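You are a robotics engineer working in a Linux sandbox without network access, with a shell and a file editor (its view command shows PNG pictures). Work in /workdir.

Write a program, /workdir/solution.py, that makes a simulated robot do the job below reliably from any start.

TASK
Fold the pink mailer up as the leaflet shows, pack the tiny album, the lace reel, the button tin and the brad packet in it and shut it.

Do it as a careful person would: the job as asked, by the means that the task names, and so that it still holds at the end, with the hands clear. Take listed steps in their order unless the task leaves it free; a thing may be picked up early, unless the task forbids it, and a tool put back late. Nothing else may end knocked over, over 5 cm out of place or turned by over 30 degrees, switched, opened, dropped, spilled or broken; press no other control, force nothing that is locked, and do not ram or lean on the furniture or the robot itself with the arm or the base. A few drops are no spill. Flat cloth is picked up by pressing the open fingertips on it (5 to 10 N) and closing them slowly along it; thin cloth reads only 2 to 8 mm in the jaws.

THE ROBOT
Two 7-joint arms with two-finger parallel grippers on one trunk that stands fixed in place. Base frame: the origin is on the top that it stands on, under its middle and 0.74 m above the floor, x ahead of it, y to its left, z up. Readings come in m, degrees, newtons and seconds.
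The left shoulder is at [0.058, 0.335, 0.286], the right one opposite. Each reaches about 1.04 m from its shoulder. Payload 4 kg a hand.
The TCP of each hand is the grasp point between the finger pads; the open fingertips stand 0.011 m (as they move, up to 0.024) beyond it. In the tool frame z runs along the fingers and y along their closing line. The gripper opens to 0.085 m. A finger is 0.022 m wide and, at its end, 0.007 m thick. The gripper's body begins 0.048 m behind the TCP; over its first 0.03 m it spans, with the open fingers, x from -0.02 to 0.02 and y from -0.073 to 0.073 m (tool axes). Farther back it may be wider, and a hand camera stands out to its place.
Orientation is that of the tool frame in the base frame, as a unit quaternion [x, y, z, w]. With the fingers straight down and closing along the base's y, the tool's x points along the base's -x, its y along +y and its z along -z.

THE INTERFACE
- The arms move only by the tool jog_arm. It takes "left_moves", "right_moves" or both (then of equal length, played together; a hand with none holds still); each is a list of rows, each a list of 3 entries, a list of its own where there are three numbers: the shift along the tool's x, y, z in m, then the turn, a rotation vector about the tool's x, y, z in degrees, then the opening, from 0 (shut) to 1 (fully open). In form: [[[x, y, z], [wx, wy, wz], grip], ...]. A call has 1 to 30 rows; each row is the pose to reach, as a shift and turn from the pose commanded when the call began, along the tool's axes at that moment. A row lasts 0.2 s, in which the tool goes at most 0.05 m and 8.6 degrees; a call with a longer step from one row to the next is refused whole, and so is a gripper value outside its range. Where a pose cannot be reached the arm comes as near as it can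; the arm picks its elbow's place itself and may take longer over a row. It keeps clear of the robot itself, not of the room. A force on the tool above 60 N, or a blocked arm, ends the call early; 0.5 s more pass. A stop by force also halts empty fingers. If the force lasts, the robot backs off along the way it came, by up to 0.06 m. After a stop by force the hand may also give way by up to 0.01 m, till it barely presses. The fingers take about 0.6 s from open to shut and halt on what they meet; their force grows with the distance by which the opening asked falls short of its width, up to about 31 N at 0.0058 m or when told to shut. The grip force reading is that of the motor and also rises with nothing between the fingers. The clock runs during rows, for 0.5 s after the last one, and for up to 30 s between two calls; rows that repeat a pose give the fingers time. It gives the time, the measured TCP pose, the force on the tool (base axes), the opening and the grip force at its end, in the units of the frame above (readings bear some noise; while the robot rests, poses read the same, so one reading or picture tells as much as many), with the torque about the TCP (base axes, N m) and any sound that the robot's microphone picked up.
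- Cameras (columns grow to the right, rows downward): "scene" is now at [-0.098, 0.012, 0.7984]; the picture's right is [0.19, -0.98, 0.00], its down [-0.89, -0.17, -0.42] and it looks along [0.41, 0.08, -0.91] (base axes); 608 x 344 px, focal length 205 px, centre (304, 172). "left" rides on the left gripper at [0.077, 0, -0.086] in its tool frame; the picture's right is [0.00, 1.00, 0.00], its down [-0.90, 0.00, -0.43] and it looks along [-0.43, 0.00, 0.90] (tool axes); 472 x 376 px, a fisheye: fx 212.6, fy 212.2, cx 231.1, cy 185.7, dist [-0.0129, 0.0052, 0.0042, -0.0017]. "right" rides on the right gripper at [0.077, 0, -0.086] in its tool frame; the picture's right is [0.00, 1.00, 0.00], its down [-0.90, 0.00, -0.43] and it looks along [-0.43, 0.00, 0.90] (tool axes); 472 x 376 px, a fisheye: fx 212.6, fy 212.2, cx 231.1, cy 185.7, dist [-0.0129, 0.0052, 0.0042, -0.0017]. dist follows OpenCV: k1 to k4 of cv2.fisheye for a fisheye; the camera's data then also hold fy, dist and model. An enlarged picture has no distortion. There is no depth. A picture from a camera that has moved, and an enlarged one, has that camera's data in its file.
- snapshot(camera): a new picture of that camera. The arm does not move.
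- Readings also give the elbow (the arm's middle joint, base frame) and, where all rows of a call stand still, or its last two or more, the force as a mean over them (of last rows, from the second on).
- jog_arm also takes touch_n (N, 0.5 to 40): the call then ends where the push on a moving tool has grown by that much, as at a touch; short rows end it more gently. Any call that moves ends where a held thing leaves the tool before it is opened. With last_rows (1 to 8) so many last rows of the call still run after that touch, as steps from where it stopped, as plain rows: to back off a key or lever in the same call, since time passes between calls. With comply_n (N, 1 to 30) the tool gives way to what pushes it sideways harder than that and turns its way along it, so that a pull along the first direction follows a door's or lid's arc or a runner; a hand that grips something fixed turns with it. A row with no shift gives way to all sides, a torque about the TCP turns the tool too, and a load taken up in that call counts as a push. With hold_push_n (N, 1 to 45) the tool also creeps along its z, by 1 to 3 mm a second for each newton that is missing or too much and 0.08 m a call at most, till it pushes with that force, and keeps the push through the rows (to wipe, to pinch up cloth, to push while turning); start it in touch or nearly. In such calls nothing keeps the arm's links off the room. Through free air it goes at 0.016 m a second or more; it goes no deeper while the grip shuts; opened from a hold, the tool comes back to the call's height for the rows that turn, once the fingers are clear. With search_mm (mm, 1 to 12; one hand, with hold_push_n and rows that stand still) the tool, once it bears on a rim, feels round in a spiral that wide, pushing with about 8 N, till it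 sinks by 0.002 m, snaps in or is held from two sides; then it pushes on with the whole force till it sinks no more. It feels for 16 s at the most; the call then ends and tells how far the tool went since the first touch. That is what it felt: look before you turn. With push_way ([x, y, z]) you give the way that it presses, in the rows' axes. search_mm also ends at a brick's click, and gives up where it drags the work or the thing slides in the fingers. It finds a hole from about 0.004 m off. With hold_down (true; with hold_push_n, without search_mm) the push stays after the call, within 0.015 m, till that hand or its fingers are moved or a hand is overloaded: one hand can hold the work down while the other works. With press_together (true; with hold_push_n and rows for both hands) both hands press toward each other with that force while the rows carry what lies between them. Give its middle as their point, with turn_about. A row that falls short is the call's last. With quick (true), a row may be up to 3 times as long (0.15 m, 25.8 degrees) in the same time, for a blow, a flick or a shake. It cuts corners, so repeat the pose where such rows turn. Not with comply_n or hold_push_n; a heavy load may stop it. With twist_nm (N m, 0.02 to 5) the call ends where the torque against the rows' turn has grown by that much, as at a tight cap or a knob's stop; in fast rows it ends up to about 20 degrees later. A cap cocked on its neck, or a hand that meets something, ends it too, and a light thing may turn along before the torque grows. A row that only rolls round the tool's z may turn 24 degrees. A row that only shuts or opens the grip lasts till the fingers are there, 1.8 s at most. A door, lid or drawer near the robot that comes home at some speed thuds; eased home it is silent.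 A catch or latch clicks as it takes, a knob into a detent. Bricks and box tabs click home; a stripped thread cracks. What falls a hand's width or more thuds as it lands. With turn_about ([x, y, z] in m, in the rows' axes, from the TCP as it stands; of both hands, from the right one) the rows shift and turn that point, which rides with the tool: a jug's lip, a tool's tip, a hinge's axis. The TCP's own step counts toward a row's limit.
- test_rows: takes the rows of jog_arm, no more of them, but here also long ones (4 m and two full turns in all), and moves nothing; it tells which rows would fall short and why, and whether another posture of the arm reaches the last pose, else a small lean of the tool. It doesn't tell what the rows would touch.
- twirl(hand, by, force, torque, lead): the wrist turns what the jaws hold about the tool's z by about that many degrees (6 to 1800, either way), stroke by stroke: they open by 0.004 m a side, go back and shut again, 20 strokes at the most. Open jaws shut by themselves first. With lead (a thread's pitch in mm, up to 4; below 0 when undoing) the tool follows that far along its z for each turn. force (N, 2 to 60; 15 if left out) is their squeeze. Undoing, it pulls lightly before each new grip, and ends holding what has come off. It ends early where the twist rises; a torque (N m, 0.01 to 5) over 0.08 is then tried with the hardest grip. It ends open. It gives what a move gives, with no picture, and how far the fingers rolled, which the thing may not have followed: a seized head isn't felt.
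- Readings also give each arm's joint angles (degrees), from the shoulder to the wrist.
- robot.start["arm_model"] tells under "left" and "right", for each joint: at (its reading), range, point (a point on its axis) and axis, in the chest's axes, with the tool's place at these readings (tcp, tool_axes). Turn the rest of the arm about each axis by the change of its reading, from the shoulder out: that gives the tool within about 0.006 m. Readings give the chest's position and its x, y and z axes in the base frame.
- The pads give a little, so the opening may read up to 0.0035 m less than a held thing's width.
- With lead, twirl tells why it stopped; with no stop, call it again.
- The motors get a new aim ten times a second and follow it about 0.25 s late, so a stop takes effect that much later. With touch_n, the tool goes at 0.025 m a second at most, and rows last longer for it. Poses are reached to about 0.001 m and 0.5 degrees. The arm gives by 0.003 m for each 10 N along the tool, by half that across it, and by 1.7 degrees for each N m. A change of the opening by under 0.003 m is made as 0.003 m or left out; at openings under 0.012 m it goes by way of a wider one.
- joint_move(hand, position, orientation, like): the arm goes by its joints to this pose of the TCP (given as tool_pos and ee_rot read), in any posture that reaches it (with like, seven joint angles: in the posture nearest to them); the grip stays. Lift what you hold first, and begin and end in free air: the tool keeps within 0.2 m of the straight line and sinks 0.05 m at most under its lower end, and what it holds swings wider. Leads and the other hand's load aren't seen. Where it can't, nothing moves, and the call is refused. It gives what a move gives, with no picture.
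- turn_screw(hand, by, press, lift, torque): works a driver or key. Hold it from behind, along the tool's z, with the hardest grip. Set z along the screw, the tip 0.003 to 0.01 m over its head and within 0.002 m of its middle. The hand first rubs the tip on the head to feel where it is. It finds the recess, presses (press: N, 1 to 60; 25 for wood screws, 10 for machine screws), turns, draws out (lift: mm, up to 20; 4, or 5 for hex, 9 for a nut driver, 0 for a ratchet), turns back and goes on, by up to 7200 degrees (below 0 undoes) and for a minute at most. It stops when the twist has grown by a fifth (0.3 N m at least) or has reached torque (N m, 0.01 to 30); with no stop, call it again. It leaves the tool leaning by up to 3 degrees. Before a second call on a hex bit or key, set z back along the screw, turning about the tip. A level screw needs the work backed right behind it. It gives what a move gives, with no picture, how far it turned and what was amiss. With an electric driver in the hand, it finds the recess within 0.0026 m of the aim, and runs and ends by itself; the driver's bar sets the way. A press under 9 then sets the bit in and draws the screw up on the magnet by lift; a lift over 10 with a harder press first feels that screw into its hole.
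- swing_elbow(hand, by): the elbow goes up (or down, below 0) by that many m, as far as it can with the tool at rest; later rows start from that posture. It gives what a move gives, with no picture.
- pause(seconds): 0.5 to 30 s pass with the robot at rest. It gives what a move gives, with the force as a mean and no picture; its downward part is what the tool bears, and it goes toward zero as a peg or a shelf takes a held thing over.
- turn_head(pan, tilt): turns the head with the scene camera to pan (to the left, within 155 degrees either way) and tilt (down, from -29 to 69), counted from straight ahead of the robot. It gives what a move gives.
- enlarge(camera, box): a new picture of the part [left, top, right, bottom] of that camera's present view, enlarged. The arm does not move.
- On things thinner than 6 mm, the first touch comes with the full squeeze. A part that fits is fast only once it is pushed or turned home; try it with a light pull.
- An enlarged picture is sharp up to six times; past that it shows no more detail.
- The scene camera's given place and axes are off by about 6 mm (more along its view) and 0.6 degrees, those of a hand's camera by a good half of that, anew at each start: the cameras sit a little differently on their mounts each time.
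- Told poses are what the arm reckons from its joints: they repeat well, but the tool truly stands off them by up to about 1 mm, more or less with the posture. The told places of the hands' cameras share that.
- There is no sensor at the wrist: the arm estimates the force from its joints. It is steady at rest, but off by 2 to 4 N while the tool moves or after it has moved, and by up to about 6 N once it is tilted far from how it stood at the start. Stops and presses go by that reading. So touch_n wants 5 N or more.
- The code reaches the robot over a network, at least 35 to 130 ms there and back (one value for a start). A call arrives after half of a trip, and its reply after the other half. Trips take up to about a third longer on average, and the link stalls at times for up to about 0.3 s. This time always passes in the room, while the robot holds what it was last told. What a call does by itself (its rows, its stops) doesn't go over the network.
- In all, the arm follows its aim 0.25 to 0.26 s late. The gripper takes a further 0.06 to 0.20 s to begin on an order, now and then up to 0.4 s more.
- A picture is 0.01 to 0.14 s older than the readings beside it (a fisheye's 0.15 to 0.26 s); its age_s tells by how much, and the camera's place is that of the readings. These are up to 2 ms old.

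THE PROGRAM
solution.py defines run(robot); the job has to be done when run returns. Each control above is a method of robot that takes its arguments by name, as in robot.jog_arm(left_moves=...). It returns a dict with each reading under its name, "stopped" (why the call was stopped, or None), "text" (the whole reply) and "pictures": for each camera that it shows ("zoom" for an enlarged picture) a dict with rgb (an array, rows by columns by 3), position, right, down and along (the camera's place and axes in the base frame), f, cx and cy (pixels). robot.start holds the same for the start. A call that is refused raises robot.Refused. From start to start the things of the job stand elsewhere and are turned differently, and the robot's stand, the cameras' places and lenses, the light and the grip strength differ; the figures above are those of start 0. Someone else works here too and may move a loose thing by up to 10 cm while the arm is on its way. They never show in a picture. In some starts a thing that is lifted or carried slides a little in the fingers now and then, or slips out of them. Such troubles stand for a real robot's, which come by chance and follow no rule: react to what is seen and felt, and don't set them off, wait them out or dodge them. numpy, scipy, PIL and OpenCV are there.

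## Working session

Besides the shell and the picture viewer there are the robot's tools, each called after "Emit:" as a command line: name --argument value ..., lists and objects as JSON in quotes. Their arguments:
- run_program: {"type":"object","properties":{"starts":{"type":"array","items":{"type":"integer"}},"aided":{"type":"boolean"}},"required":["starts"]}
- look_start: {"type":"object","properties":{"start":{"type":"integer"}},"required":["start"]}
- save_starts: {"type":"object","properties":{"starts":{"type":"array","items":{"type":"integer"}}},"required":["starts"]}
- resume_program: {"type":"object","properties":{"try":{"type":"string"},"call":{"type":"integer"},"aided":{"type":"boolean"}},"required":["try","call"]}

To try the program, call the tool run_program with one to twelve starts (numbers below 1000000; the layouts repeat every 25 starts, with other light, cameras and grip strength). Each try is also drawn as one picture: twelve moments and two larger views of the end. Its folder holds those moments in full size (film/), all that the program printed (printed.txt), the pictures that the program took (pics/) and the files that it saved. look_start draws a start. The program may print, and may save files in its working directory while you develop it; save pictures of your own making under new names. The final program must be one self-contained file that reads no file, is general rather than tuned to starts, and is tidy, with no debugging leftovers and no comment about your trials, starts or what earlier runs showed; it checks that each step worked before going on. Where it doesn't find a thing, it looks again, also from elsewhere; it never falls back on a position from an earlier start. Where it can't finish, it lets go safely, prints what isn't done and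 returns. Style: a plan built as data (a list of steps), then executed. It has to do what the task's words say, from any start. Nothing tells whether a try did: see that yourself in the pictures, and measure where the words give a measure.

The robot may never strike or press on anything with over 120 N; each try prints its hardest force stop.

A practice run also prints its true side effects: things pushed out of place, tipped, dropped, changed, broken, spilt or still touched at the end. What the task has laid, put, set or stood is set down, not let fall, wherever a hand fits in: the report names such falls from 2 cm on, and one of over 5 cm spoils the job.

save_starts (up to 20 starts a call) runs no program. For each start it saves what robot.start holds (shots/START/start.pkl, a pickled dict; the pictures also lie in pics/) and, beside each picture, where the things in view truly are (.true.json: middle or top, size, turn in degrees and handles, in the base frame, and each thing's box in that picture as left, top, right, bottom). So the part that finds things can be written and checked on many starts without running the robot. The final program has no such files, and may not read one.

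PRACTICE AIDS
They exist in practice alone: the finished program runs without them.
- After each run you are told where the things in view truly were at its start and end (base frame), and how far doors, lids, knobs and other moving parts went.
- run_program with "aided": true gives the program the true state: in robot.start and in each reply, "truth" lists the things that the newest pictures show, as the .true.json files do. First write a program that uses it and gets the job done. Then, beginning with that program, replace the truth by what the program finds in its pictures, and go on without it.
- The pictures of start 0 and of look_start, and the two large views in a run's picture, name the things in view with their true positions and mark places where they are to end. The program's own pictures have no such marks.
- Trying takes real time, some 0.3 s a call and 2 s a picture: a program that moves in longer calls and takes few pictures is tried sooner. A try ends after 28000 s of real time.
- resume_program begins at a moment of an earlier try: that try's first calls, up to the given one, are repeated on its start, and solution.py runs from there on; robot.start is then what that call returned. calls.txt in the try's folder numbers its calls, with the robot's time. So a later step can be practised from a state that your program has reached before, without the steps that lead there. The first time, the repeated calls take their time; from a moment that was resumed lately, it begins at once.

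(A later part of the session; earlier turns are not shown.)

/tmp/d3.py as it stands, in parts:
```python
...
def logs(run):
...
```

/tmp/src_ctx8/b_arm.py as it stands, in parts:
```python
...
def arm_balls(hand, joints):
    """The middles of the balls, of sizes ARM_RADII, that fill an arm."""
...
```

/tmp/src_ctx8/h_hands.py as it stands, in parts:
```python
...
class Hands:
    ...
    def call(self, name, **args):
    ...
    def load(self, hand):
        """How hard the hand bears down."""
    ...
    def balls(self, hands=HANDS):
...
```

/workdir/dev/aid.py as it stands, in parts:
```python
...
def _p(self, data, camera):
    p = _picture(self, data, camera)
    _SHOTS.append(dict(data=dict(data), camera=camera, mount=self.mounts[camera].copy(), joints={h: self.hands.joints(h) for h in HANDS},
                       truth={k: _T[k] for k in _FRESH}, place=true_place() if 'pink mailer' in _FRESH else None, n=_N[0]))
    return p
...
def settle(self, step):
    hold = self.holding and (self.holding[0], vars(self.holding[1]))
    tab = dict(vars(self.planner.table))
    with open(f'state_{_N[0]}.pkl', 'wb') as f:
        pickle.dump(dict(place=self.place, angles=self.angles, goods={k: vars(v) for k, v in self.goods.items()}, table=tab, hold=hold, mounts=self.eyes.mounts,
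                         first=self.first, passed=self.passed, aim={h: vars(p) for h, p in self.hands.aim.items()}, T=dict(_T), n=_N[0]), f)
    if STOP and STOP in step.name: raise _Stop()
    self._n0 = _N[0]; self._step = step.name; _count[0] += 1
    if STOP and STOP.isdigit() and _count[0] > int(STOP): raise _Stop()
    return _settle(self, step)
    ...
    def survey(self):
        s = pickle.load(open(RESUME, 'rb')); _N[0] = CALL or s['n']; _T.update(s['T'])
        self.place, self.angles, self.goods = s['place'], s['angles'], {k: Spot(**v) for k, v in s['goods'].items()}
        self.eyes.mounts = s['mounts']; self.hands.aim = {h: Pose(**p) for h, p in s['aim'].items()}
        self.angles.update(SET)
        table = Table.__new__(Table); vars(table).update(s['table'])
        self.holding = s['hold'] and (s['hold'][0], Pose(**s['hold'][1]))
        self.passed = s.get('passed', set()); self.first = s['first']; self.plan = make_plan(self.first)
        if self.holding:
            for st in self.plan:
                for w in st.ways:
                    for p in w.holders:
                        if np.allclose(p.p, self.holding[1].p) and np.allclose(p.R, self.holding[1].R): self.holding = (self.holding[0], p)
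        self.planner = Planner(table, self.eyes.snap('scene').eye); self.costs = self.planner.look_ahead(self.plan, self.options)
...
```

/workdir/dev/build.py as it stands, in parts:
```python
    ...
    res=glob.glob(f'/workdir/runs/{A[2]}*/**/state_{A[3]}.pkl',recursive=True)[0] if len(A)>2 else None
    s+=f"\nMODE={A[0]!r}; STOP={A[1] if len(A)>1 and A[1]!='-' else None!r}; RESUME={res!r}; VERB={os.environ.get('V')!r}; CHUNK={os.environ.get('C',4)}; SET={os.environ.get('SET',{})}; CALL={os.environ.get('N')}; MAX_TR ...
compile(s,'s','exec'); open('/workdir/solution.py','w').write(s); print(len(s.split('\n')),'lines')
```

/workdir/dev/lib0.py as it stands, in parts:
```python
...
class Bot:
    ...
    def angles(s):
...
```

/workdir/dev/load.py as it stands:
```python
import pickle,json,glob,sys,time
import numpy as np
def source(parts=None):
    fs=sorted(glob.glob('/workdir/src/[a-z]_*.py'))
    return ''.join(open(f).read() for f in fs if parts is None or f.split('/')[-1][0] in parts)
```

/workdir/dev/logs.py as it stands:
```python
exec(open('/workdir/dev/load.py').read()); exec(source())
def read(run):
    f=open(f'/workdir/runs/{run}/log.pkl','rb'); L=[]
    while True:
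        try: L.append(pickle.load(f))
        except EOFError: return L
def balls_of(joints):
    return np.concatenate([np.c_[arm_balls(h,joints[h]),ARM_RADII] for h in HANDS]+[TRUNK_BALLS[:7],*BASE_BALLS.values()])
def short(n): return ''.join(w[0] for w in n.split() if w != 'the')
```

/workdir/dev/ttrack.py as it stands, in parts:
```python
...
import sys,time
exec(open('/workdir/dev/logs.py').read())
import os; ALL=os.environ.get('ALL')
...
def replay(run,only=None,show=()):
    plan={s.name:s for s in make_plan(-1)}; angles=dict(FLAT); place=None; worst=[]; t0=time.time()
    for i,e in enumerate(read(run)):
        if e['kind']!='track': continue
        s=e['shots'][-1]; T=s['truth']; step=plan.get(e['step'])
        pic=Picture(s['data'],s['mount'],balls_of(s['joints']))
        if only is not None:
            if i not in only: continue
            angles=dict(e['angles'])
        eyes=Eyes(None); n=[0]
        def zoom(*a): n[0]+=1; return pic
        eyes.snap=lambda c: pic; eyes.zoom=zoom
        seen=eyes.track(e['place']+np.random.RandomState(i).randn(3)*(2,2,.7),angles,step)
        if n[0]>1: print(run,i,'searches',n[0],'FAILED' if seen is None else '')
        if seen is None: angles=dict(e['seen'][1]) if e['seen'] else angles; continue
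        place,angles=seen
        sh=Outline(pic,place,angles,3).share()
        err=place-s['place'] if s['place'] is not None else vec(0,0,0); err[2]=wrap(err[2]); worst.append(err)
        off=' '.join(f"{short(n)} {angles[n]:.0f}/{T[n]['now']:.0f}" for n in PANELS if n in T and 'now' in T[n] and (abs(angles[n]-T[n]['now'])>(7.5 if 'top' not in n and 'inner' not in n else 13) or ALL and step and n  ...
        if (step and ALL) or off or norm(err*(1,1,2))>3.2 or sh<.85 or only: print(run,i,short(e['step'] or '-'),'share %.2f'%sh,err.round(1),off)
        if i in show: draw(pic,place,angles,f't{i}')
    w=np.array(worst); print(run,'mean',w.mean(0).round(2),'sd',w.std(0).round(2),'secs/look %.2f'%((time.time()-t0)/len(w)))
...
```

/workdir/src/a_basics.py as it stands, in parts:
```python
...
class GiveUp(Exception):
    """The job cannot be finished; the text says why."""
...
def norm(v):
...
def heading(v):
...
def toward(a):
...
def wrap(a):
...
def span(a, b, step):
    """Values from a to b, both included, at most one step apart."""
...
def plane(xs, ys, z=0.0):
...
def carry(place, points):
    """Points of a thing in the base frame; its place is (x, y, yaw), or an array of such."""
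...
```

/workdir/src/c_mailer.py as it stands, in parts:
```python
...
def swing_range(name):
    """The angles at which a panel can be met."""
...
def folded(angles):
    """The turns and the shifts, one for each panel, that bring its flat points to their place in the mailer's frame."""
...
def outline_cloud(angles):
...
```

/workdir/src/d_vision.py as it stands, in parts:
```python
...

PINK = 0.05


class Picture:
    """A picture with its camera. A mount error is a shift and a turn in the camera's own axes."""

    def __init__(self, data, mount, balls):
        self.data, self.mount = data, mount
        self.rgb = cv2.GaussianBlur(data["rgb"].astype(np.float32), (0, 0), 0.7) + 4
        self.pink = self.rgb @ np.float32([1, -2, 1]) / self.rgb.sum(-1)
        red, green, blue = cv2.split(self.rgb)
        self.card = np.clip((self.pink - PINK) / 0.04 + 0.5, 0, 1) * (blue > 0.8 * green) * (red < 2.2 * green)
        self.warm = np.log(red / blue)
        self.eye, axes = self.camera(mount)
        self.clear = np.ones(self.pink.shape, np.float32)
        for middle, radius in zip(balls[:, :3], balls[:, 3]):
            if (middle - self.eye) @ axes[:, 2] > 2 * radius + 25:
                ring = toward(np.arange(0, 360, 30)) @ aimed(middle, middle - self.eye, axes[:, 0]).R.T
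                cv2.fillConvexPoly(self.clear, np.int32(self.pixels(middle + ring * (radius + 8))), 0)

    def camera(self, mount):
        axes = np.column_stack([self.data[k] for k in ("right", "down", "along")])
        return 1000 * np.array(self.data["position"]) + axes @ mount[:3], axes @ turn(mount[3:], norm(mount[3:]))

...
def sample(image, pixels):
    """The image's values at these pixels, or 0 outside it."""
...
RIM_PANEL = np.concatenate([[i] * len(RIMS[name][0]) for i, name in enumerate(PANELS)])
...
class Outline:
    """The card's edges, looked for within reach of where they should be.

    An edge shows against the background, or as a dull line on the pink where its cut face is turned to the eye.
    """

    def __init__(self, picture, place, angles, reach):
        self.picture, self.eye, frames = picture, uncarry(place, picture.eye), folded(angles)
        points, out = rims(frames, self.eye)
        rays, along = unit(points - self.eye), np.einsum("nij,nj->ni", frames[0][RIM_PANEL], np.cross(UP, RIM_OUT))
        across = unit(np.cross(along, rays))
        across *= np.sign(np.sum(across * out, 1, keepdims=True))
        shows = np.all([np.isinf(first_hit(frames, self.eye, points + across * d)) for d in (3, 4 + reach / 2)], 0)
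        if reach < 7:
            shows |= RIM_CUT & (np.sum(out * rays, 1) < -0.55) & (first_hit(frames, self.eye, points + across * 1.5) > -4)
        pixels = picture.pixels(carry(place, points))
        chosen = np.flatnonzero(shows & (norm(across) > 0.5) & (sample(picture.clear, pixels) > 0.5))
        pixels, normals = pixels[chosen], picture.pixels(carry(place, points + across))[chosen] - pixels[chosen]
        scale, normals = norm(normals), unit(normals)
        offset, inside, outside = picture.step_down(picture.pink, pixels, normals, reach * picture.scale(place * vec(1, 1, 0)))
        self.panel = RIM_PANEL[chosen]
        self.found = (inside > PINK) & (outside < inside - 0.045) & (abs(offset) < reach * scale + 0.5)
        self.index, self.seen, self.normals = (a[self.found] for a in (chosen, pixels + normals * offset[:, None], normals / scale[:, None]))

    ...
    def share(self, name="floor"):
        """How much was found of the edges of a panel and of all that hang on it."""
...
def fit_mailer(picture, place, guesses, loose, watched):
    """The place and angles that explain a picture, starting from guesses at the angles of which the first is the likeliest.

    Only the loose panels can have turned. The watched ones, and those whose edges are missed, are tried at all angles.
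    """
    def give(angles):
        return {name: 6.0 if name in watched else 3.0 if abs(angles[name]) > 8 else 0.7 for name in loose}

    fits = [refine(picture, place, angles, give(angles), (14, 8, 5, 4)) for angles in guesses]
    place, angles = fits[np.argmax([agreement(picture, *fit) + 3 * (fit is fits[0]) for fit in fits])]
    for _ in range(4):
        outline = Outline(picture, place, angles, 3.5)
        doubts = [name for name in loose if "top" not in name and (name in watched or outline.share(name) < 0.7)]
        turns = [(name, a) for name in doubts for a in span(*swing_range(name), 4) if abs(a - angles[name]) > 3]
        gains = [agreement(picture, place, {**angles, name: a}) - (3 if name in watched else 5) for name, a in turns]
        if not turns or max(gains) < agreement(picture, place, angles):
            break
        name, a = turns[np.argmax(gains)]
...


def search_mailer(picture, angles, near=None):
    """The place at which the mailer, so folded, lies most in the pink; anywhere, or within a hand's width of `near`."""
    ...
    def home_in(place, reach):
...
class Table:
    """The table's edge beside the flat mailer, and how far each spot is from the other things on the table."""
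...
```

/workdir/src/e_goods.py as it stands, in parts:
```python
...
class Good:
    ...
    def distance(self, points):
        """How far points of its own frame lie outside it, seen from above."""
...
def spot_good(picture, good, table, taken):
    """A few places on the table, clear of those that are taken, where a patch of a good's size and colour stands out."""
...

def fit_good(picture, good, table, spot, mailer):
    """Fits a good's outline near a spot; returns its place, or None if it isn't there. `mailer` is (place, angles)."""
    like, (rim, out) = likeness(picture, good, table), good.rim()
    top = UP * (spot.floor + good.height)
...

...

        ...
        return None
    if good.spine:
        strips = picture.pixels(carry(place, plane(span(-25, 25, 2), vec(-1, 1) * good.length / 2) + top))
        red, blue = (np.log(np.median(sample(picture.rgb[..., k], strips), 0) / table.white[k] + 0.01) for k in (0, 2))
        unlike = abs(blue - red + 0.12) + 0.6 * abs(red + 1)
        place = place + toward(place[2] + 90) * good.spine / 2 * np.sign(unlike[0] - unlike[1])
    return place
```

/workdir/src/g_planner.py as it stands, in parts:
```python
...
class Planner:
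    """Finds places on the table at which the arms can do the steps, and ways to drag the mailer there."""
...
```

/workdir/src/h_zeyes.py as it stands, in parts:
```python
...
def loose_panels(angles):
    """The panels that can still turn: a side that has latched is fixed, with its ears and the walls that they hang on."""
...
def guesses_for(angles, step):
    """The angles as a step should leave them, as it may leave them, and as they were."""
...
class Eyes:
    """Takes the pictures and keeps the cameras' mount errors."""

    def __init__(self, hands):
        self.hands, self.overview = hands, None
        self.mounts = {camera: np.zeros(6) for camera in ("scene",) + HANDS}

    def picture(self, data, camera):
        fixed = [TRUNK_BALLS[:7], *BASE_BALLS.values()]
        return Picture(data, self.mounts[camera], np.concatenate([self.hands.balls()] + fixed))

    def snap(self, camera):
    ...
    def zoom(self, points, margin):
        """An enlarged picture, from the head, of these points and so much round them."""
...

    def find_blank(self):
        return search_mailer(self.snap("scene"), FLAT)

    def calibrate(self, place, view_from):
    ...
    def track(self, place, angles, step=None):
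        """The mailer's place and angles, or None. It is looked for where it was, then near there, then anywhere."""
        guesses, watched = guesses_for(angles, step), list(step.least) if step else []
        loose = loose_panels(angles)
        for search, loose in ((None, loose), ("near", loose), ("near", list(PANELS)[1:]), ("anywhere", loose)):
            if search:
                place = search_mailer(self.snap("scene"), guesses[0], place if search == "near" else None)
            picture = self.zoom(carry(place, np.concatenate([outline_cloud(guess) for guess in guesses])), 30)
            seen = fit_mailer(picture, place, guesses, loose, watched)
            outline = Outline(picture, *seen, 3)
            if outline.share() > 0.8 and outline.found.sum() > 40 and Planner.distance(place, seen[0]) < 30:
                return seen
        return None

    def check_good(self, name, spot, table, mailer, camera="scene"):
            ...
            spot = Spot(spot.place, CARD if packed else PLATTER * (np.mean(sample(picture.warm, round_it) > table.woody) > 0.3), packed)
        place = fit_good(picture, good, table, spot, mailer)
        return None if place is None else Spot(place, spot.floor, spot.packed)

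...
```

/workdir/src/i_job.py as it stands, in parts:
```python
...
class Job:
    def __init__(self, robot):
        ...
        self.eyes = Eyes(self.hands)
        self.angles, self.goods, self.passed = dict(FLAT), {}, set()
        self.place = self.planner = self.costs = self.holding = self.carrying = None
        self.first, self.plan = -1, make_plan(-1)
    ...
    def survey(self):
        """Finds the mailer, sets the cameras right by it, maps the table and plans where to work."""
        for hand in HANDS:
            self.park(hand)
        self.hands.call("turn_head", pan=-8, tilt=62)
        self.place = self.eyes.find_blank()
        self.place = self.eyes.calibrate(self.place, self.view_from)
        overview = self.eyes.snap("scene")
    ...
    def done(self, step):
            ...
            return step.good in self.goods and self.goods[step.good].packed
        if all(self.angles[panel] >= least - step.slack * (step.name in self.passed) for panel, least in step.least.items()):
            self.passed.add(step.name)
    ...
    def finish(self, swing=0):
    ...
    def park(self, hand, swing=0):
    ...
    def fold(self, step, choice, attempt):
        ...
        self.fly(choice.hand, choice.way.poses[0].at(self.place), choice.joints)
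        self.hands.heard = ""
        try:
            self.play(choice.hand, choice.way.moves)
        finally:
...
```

View /workdir/pics/s.png

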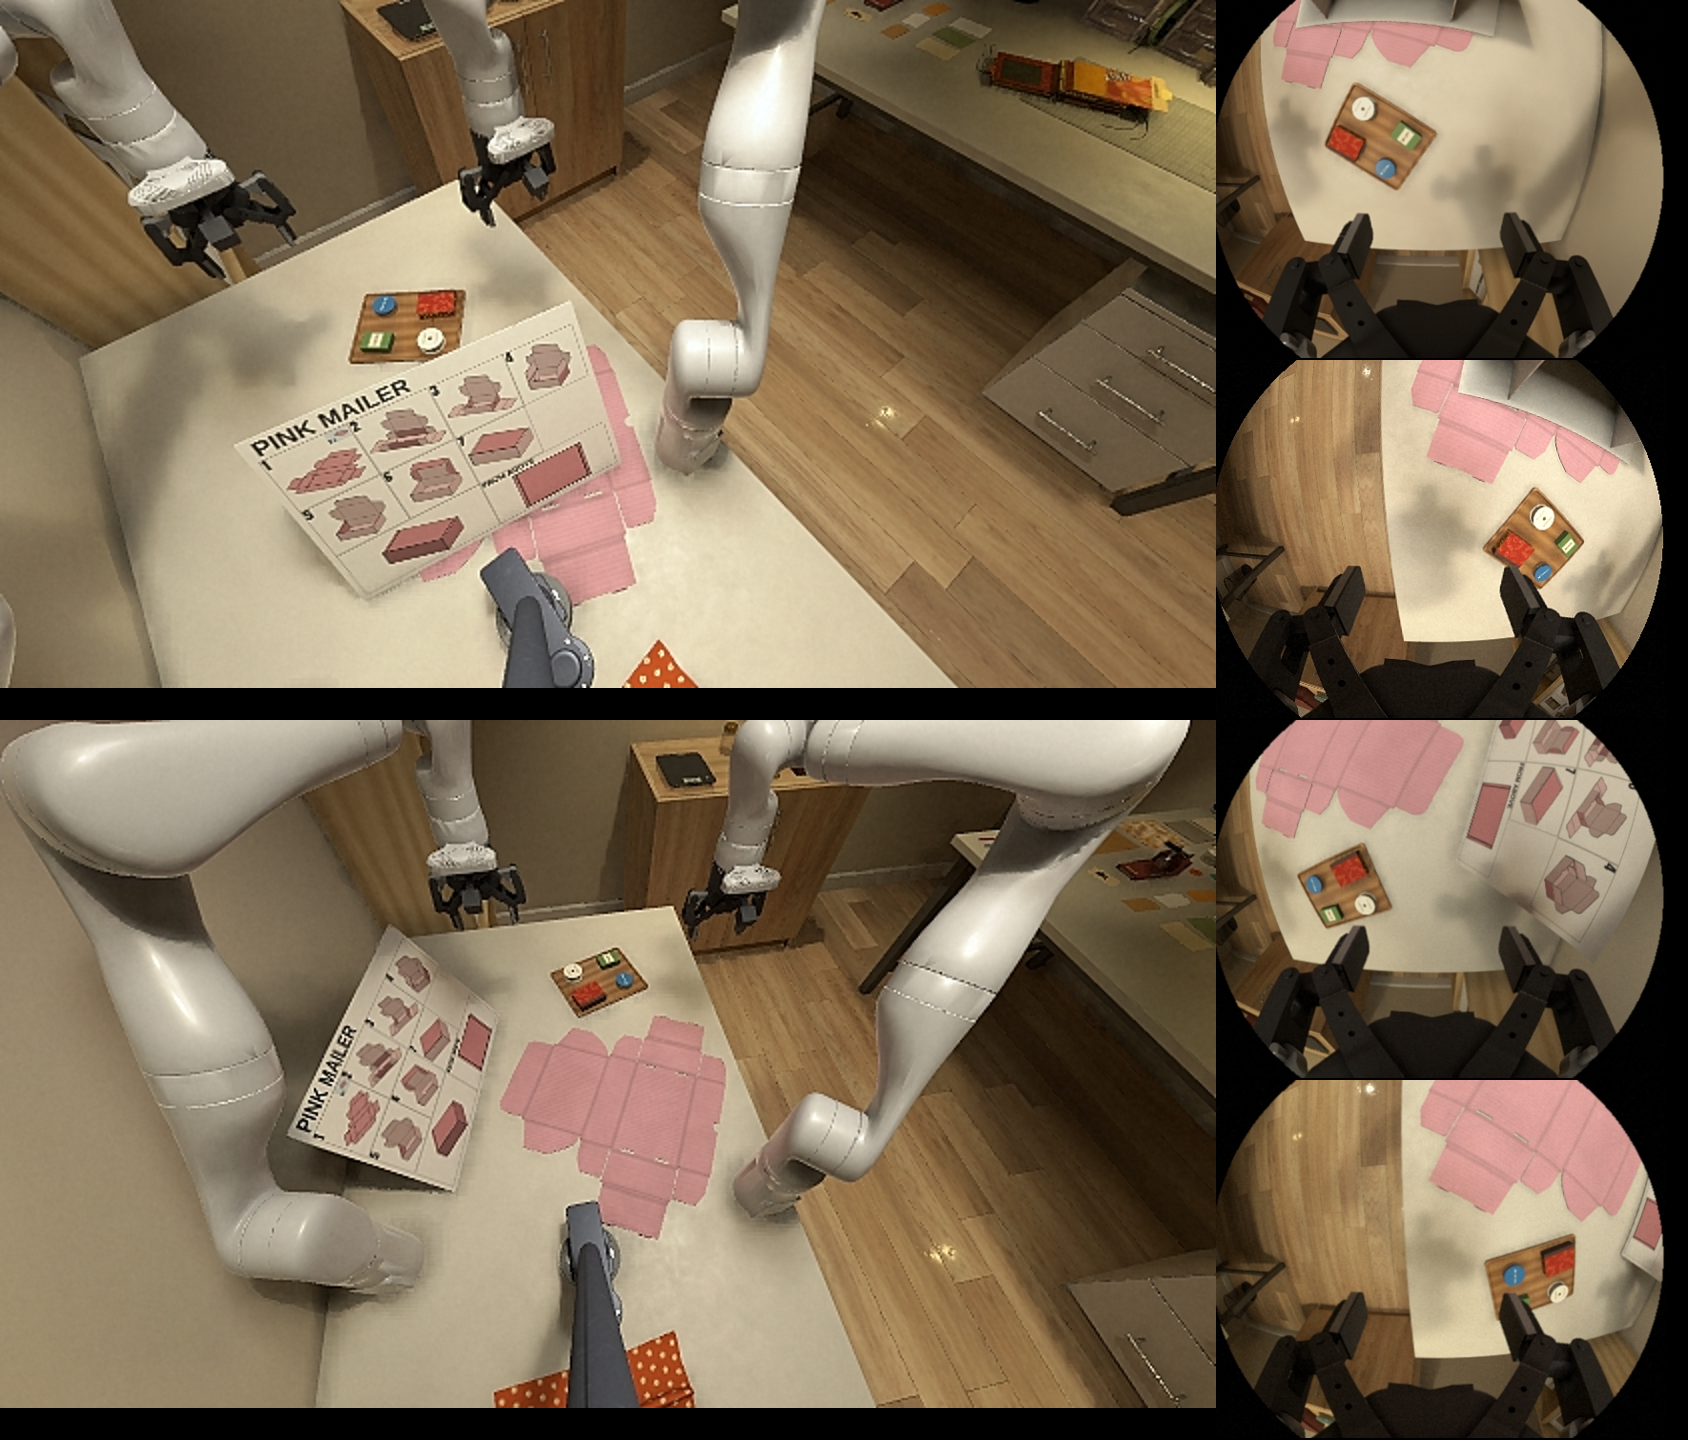

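```bash
cd /workdir && python3 - <<'E'
import re
def sub(f,a,b):
    s=open(f).read(); assert s.count(a)==1,(f,a,s.count(a)); open(f,'w').write(s.replace(a,b))
f='src/d_vision.py'
sub(f,'''PINK = 0.05

''','''PINK = 0.05
TABLE_TINT = vec(1.07, 1, 0.87)

''')
sub(f,'''    def __init__(self, data, mount, balls):
        self.data, self.mount = data, mount
        self.rgb = cv2.GaussianBlur(data["rgb"].astype(np.float32), (0, 0), 0.7) + 4
        self.pink = self.rgb @ np.float32([1, -2, 1]) / self.rgb.sum(-1)
        red, green, blue = cv2.split(self.rgb)
''','''    def __init__(self, data, mount, balls, gains=1.0):
        self.data, self.mount = data, mount
        raw = cv2.GaussianBlur(data["rgb"].astype(np.float32), (0, 0), 0.7)
        red, green, blue = cv2.split((raw + 4) * np.float32(gains))
        # In an overexposed picture the card's red is cut off first; what is left of its pinkness restores it.
        red += (raw[..., 0] > 250) * (raw[..., 1] < 250) * np.maximum(np.minimum(4 * (red - 2 * green + blue), 1.38 * green - red), 0)
        self.rgb, self.pink = cv2.merge([red, green, blue]), (red - 2 * green + blue) / (red + green + blue)
''')
sub(f,'''    def camera(self, mount):
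''','''    def gains(self):
        """What the colours must be multiplied by for the table, the brightest thing round the robot, to have its usual tint."""
        pixels = self.pixels(plane(span(40, 440, 8), span(-500, 500, 8)))
        colours = np.stack([sample(channel, pixels) for channel in cv2.split(self.rgb)], -1)[sample(self.clear, pixels) > 0.99]
        colours = colours[(colours[:, 1] > 0.85 * np.percentile(np.r_[colours[:, 1], 0], 90)) & (colours.max(1) < 254)]
        return TABLE_TINT / np.median(colours / colours[:, 1:2], 0) if len(colours) > 50 else 1.0

    def camera(self, mount):
''')
sub(f,'''    An edge shows against the background, or as a dull line on the pink where its cut face is turned to the eye.
''','''    An edge shows against the background, or as a dull line on the pink where its cut face is turned to the eye.
    A panel that is seen edge-on shows none.
''')
sub(f,'''        pixels = picture.pixels(carry(place, points))
        chosen =''','''        shows &= abs(np.sum(frames[0][RIM_PANEL, :, 2] * rays, 1)) > 0.07
        pixels = picture.pixels(carry(place, points))
        chosen =''')
sub(f,'''    Only the loose panels can have turned. The watched ones, and those whose edges are missed, are tried at all angles.
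''','''    Only the loose panels can have turned. The watched ones are tried at all angles, and others whose edges are missed
    at those that are not much farther folded.
''')
sub(f,'''        turns = [(name, a) for name in doubts for a in span(*swing_range(name), 4) if abs(a - angles[name]) > 3]
''','''        turns = [(name, a) for name in doubts for a in span(*swing_range(name), 4)
                 if abs(a - angles[name]) > 3 and (name in watched or a < max(guess[name] for guess in guesses) + 35)]
''')
f='src/e_goods.py'
sub(f,'''def fit_good(picture, good, table, spot, mailer):
    """Fits a good's outline near a spot; returns its place, or None if it isn't there. `mailer` is (place, angles)."""
''','''def fit_good(picture, good, table, spot, mailer, may_flip):
    """Fits a good's outline near a spot; returns its place, or None if it isn't there.

    `mailer` is (place, angles). A spine lies at the good's +y end; which end that is may be decided anew.
    """
''')
sub(f,'''    if good.spine:
        strips''','''    if good.spine and may_flip:
        strips''')
sub(f,'''        place = place + toward(place[2] + 90) * good.spine / 2 * np.sign(unlike[0] - unlike[1])
    return place
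''','''        place[2] = wrap(place[2] + 180 * (unlike[0] < unlike[1]))
    return place + toward(place[2] + 90) * good.spine / 2
''')
f='src/h_zeyes.py'
sub(f,'''    """Takes the pictures and keeps the cameras' mount errors."""''','''    """Takes the pictures and keeps the cameras' mount errors and colour gains."""''')
sub(f,'''        self.hands, self.overview = hands, None
''','''        self.hands, self.overview, self.gains = hands, None, {}
''')
sub(f,'''        fixed = [TRUNK_BALLS[:7], *BASE_BALLS.values()]
        return Picture(data, self.mounts[camera], np.concatenate([self.hands.balls()] + fixed))
''','''        balls = np.concatenate([self.hands.balls(), TRUNK_BALLS[:7], *BASE_BALLS.values()])
        if camera not in self.gains:
            self.gains[camera] = Picture(data, self.mounts[camera], balls).gains()
        return Picture(data, self.mounts[camera], balls, self.gains[camera])
''')
sub(f,'''    def find_blank(self):
        return search_mailer(self.snap("scene"), FLAT)
''','''    def home_in(self, place, angles):
        """The mailer's rough place, within a hand's width of this one."""
        return search_mailer(self.zoom(carry(place, outline_cloud(angles)), 110), angles, place)

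    def sightings(self, angles):
        """Rough places at which the mailer may lie: in the whole view, then in parts that are exposed for the table alone."""
        yield self.home_in(search_mailer(self.snap("scene"), angles), angles)
        for y in (-150, 150, -450):
            yield self.home_in(search_mailer(self.zoom(vec(220, y, 0)[None], 290), angles), angles)

    def find_blank(self):
        """The flat mailer's rough place, or None."""
        for place in self.sightings(FLAT):
            outline = Outline(self.zoom(carry(place, outline_cloud(FLAT)), 40), place, FLAT, 9)
            if outline.share() > 0.75 and outline.found.sum() > 100:
                return place
        return None
''')
sub(f,'''        guesses, watched = guesses_for(angles, step), list(step.least) if step else []
        loose = loose_panels(angles)
        for search, loose in ((None, loose), ("near", loose), ("near", list(PANELS)[1:]), ("anywhere", loose)):
            if search:
                place = search_mailer(self.snap("scene"), guesses[0], place if search == "near" else None)
            picture = self.zoom(carry(place, np.concatenate([outline_cloud(guess) for guess in guesses])), 30)
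            seen = fit_mailer(picture, place, guesses, loose, watched)
            outline = Outline(picture, *seen, 3)
            if outline.share() > 0.8 and outline.found.sum() > 40 and Planner.distance(place, seen[0]) < 30:
                return seen
''','''        def leads():
            yield place, loose_panels(angles)
            near = self.home_in(place, guesses[0])
            yield near, loose_panels(angles)
            yield near, list(PANELS)[1:]
            yield from ((far, loose_panels(angles)) for far in self.sightings(guesses[0]))

        guesses, watched = guesses_for(angles, step), list(step.least) if step else []
        for rough, loose in leads():
            picture = self.zoom(carry(rough, np.concatenate([outline_cloud(guess) for guess in guesses])), 30)
            seen = fit_mailer(picture, rough, guesses, loose, watched)
            outline = Outline(picture, *seen, 3)
            if outline.share() > 0.8 and outline.found.sum() > 40 and Planner.distance(rough, seen[0]) < 30:
                return seen
''')
sub(f,'''        place = fit_good(picture, good, table, spot, mailer)''','''        place = fit_good(picture, good, table, spot, mailer, camera == "scene")''')
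f='src/i_job.py'
sub(f,'''        for hand in HANDS:
            self.park(hand)
        self.hands.call("turn_head", pan=-8, tilt=62)
        self.place = self.eyes.find_blank()
''','''        for swing, pan in ((0, -8), (-40, -30), (25, 20)):
            self.finish(swing)
            self.hands.call("turn_head", pan=pan, tilt=62)
            self.place = self.eyes.find_blank()
            if self.place is not None:
                break
        else:
            raise GiveUp("the flat mailer is not to be seen lying clear")
''')
sub(f,'''        self.angles, self.goods, self.passed = dict(FLAT), {}, set()
''','''        self.angles, self.goods, self.played, self.passed = dict(FLAT), {}, set(), set()
''')
sub(f,'''        if all(self.angles[panel] >= least''','''        if step.needed and step.name not in self.played:
            return False
        if all(self.angles[panel] >= least''')
sub(f,'''        self.hands.heard = ""
        try:''','''        self.hands.heard = ""
        self.played.add(step.name)
        try:''')
sub('dev/aid.py',"first=self.first, passed=self.passed,","first=self.first, passed=self.passed, played=self.played, gains=self.eyes.gains,")
sub('dev/aid.py',"self.passed = s.get('passed', set());","self.passed = s.get('passed', set()); self.played = s.get('played', set(self.passed)); self.eyes.gains = s.get('gains', {});")
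sub('dev/aid.py',"mount=self.mounts[camera].copy(),","mount=self.mounts[camera].copy(), gains=self.gains[camera],")
open('dev/logs.py','a').write('''def gains_of(L):
    G={}
    for e in L:
        if 'overview' in e and 'scene' not in G: G['scene']=Picture(e['overview'],e['shots'][-1]['mount'],balls_of(e['shots'][-1]['joints'])).gains()
        for s in e['shots']:
            if s['camera']!='scene' and s['camera'] not in G: G[s['camera']]=Picture(s['data'],s['mount'],balls_of(s['joints'])).gains()
    return G
def pic_of(s,G): return Picture(s['data'],s['mount'],balls_of(s['joints']),s.get('gains',G.get(s['camera'],1)))
''')
sub('dev/ttrack.py',"    for i,e in enumerate(read(run)):","    L=read(run); G=gains_of(L); print(G)\n    for i,e in enumerate(L):")
sub('dev/ttrack.py',"pic=Picture(s['data'],s['mount'],balls_of(s['joints']))","pic=pic_of(s,G)")
E
export OMP_NUM_THREADS=1; (python3 dev/ttrack.py 088_start107,088_start111,088_start100 > /tmp/a.txt 2>&1 &  python3 dev/ttrack.py 088_start113,088_start121 > /tmp/b.txt 2>&1; wait); cat /tmp/a.txt /tmp/b.txt
```

```text
{'left': array([0.99380614, 1.        , 1.04075516]), 'right': array([0.99187559, 1.        , 1.02382639]), 'scene': array([0.96728007, 1.        , 1.05294329])}
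088_start107 71 - share 0.99 [1.4 2.7 0.6] 
088_start107 mean [-0.2   0.91 -0.12] sd [0.84 0.79 0.27] secs/look 0.30
{'left': array([1.02279115, 1.        , 1.00215051]), 'right': array([1.03890965, 1.        , 0.97189735]), 'scene': array([1.01050351, 1.        , 1.00497205])}
088_start111 mean [0.1  0.03 0.06] sd [0.87 0.51 0.19] secs/look 0.29
{'left': array([1.04670538, 1.        , 0.98816745]), 'right': array([1.01347278, 1.        , 1.01030615]), 'scene': array([1.08864197, 1.        , 0.95268659])}
088_start100 mean [ 0.21 -0.27 -0.09] sd [0.61 0.37 0.26] secs/look 0.31
{'left': array([1.01747975, 1.        , 0.98525683]), 'right': array([1.00817481, 1.        , 0.96304774]), 'scene': array([1.04145638, 1.        , 0.96273224])}
088_start113 mean [ 0.06  0.08 -0.15] sd [0.94 0.88 0.25] secs/look 0.30
{'left': array([0.96356906, 1.        , 1.03355251]), 'right': array([1.01071288, 1.        , 0.96679712]), 'scene': array([1.0073866 , 1.        , 0.96970428])}
088_start121 mean [-0.84  1.3   0.1 ] sd [0.7  0.51 0.21] secs/look 0.34
```

```bash
cd /workdir && cat > dev/tsurvey.py <<'E'
import sys,os
exec(open('/workdir/dev/logs.py').read())
class H:
    def __init__(s,S): s.S=S; s.n=0
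    def balls(s): return np.concatenate([np.c_[arm_balls(h,np.array(s.S[h+'_joint angles'])),ARM_RADII] for h in HANDS])
    def call(s,name,camera,box=None):
        d=dict(s.S['pictures']['scene']); s.n+=1
        if box is None: return {'pictures':{'scene':d}}
        l,t,r,b=box; k=608/(r-l)
        d.update(rgb=cv2.warpAffine(d['rgb'],np.float32([[k,0,-l*k+(k-1)/2],[0,k,-t*k+(k-1)/2]]),(608,344),flags=cv2.INTER_CUBIC),f=d['f']*k,cx=(d['cx']-l)*k,cy=(d['cy']-t)*k)
        return {'pictures':{'zoom':d}}
sts=sorted(int(s) for s in os.listdir('shots'))[int(sys.argv[1])::2] if len(sys.argv)==2 else [int(a) for a in sys.argv[2:]]
for st in sts:
    S=pickle.load(open(f'/workdir/shots/{st}/start.pkl','rb')); T={}
    for c in ('left','right','scene'): T.update({t['name']:t for t in json.load(open(f'/workdir/shots/{st}/pics/000_{c}.true.json'))['things']})
    m=T['pink mailer']; P=vec(1000*m['centre'][0],1000*m['centre'][1],m['yaw'])
    e=Eyes(H(S)); p=e.find_blank()
    if p is None: print(st,'no blank'); continue
    out=[]; o=Outline(e.zoom(carry(p,outline_cloud(FLAT)),40),p,FLAT,9)
    if Planner.distance(p,P)>30 or e.hands.n>3 or o.share()<.9: out.append(f'blank {Planner.distance(p,P):.0f} n{e.hands.n} share {o.share():.2f} {o.found.sum()}')
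    pic=e.snap('scene')
    try: table=Table(pic,p)
    except GiveUp as g: print(st,g); continue
    taken=[]
    for k in PLAINEST_FIRST:
        c=spot_good(pic,GOODS[k],table,taken)
        if k not in T: continue
        d=[norm(x[:2]-1000*np.array(T[k]['centre'][:2])) for x in c]; i=int(np.argmin(d)); taken.append(c[i])
        if i or d[i]>28: out.append(f'{short(k)} #{i} {d[i]:.0f}')
    if out or len(sys.argv)>2: print(st,out,'edge',round(table.offset),round(float(heading(table.out))),np.round(e.gains['scene'],2))
E
export OMP_NUM_THREADS=1; (python3 dev/tsurvey.py 0 > /tmp/a.txt 2>&1 &  python3 dev/tsurvey.py 1 > /tmp/b.txt 2>&1; wait); cat /tmp/a.txt /tmp/b.txt; python3 dev/tsurvey.py 0 215 15 244 6
```

```text
0 ['blank 4 n4 share 0.99 185'] edge 487 -1 [0.96 1.   0.99]
2 ['blank 6 n4 share 0.99 218'] edge 495 0 [0.97 1.   1.05]
4 ['blank 14 n4 share 0.99 196'] edge 428 0 [1.03 1.   1.  ]
6 ['blank 8 n4 share 0.92 170'] edge 435 0 [1.04 1.   0.97]
8 ['blank 17 n4 share 0.80 141'] edge 476 0 [0.99 1.   1.05]
10 ['blank 10 n4 share 1.00 180'] edge 449 0 [0.99 1.   1.03]
12 ['blank 19 n4 share 0.96 204'] edge 506 1 [0.92 1.   1.08]
14 ['blank 8 n4 share 1.00 208'] edge 341 -45 [1.01 1.   1.02]
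16 ['blank 15 n4 share 1.00 212'] edge 429 0 [1.01 1.   0.99]
18 ['blank 9 n4 share 1.00 232'] edge 390 -90 [0.97 1.   0.98]
20 ['blank 3 n4 share 0.99 182'] edge 543 0 [1. 1. 1.]
22 ['blank 8 n4 share 0.98 205'] edge 446 0 [1.   1.   0.99]
24 ['blank 6 n4 share 0.96 184'] edge 447 0 [1.05 1.   0.95]
201 ['blank 20 n4 share 0.84 159'] edge 426 0 [1.07 1.   0.99]
203 ['blank 3 n4 share 0.99 186'] edge 536 0 [0.99 1.   1.06]
205 ['blank 18 n4 share 1.00 178', 'ta #1 17'] edge 421 0 [0.98 1.   1.04]
207 ['blank 6 n4 share 0.95 180'] edge 448 0 [0.98 1.   1.03]
209 ['blank 9 n4 share 1.00 175'] edge 435 0 [1.04 1.   1.01]
211 ['blank 10 n4 share 1.00 205'] edge 348 -46 [0.96 1.   1.06]
213 ['blank 10 n4 share 1.00 211'] edge 499 0 [0.98 1.   1.04]
215 ['blank 14 n4 share 0.97 214'] edge 547 0 [0.77 1.   1.19]
217 ['blank 3 n4 share 1.00 187'] edge 437 0 [1.04 1.   0.96]
219 ['blank 6 n4 share 0.98 166'] edge 440 0 [0.99 1.   1.01]
221 ['blank 5 n4 share 1.00 188', 'bp #1 6'] edge 545 1 [0.99 1.   1.  ]
223 no blank
225 ['blank 8 n4 share 0.95 177'] edge 488 0 [0.98 1.   1.03]
227 ['blank 14 n4 share 1.00 224'] edge 509 -1 [0.98 1.   1.01]
229 ['blank 13 n4 share 0.97 205'] edge 447 0 [1.02 1.   0.98]
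231 ['blank 14 n4 share 0.99 184'] edge 453 0 [1.02 1.   1.02]
233 ['blank 9 n4 share 0.97 177'] edge 497 0 [0.99 1.   1.05]
235 ['blank 6 n4 share 1.00 182'] edge 448 0 [1.04 1.   1.01]
237 ['blank 2 n4 share 0.98 200'] edge 486 0 [0.97 1.   1.06]
239 ['blank 13 n4 share 1.00 197'] edge 355 -45 [1.02 1.   1.02]
241 ['blank 12 n4 share 1.00 212'] edge 434 0 [1.01 1.   0.96]
243 ['blank 10 n4 share 0.99 230'] edge 383 -90 [0.99 1.   1.  ]
245 ['blank 22 n4 share 0.98 182'] edge 563 1 [1.04 1.   0.97]
247 ['blank 7 n4 share 0.92 191'] edge 441 -1 [1.02 1.   1.04]
249 ['blank 11 n4 share 0.96 189'] edge 453 1 [0.96 1.   1.07]
251 ['blank 12 n4 share 1.00 199'] edge 450 0 [1.06 1.   0.98]
253 ['blank 5 n4 share 1.00 185'] edge 541 0 [0.98 1.   1.01]
255 ['blank 10 n4 share 0.94 173'] edge 443 0 [1.06 1.   0.98]
257 ['blank 5 n4 share 0.80 133'] edge 425 0 [0.97 1.   1.02]
259 ['blank 10 n4 share 0.99 177'] edge 450 1 [1.01 1.   1.01]
1 ['blank 8 n4 share 1.00 194'] edge 439 0 [1.05 1.   1.  ]
3 ['blank 16 n4 share 0.99 195'] edge 557 0 [1.   1.   1.03]
5 ['blank 3 n4 share 1.00 183'] edge 440 1 [0.95 1.   1.05]
7 ['blank 3 n4 share 0.97 184'] edge 445 0 [0.99 1.   1.05]
9 ['blank 11 n4 share 1.00 175'] edge 448 0 [1.01 1.   1.01]
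11 ['blank 13 n4 share 1.00 207'] edge 350 -45 [1.04 1.   0.97]
13 ['blank 4 n4 share 0.97 205'] edge 490 -1 [0.97 1.   1.06]
15 ['blank 9 n4 share 0.98 218'] edge 528 1 [0.98 1.   1.03]
17 ['blank 9 n4 share 0.99 184'] edge 438 0 [0.97 1.   1.06]
19 ['blank 16 n4 share 0.98 163'] edge 438 0 [1.02 1.   1.04]
21 ['blank 9 n4 share 1.00 176'] edge 545 0 [1.04 1.   1.  ]
23 no blank
200 ['blank 11 n4 share 0.98 183'] edge 484 0 [0.99 1.   0.99]
202 ['blank 5 n4 share 1.00 221'] edge 487 1 [1.01 1.   0.99]
204 ['blank 7 n4 share 0.96 207'] edge 450 0 [0.98 1.   1.02]
206 ['blank 9 n4 share 0.89 165'] edge 437 -1 [0.98 1.   1.03]
208 ['blank 20 n4 share 0.93 179'] edge 507 1 [1.07 1.   0.97]
210 ['blank 17 n4 share 0.97 175'] edge 425 0 [1.07 1.   0.99]
212 ['blank 20 n4 share 0.96 209'] edge 516 0 [0.97 1.   1.03]
214 ['blank 3 n4 share 1.00 203'] edge 335 -45 [0.9  1.   1.08]
216 ['blank 6 n4 share 0.98 209'] edge 443 0 [0.95 1.   1.06]
218 ['blank 5 n4 share 1.00 229'] edge 388 -90 [1.   1.   1.02]
220 ['blank 9 n4 share 0.88 158'] edge 527 0 [1.08 1.   0.96]
222 ['blank 15 n4 share 0.87 181'] edge 432 0 [0.99 1.   1.02]
224 ['blank 2 n4 share 0.97 187'] edge 439 0 [1.01 1.   0.98]
226 ['blank 8 n4 share 0.98 192'] edge 438 0 [0.98 1.   1.04]
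228 ['blank 4 n4 share 0.99 185'] edge 547 -1 [0.97 1.   1.03]
230 ['blank 4 n4 share 0.98 182'] edge 442 0 [1.04 1.   0.98]
232 ['blank 6 n4 share 1.00 190'] edge 437 0 [1.02 1.   0.97]
234 ['blank 10 n4 share 0.97 172'] edge 448 0 [1.01 1.   1.01]
236 ['blank 10 n4 share 0.99 204'] edge 340 -45 [1.02 1.   1.  ]
238 ['blank 15 n4 share 0.77 160'] edge 474 0 [1.   1.   1.02]
240 ['blank 5 n4 share 0.91 207'] edge 545 0 [0.92 1.   1.05]
242 ['blank 18 n4 share 0.99 185'] edge 456 0 [0.99 1.   1.03]
244 ['blank 11 n13 share 0.76 132'] edge 454 0 [1.05 1.   1.01]
246 ['blank 10 n4 share 0.99 181'] edge 549 0 [1. 1. 1.]
248 no blank
250 ['blank 8 n4 share 0.95 185'] edge 491 -1 [1.   1.   1.03]
252 ['blank 6 n4 share 1.00 220'] edge 494 0 [1.04 1.   1.03]
254 ['blank 10 n4 share 0.97 206'] edge 453 -1 [1.05 1.   0.94]
256 ['blank 3 n4 share 0.99 183'] edge 439 0 [1.01 1.   0.96]
258 ['blank 18 n4 share 0.86 150'] edge 480 -1 [1.   1.   1.01]
215 ['blank 14 n4 share 0.97 214'] edge 547 0 [0.77 1.   1.19]
15 ['blank 9 n4 share 0.98 218'] edge 528 1 [0.98 1.   1.03]
244 ['blank 11 n13 share 0.76 132'] edge 454 0 [1.05 1.   1.01]
6 ['blank 8 n4 share 0.92 170'] edge 435 0 [1.04 1.   0.97]
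```

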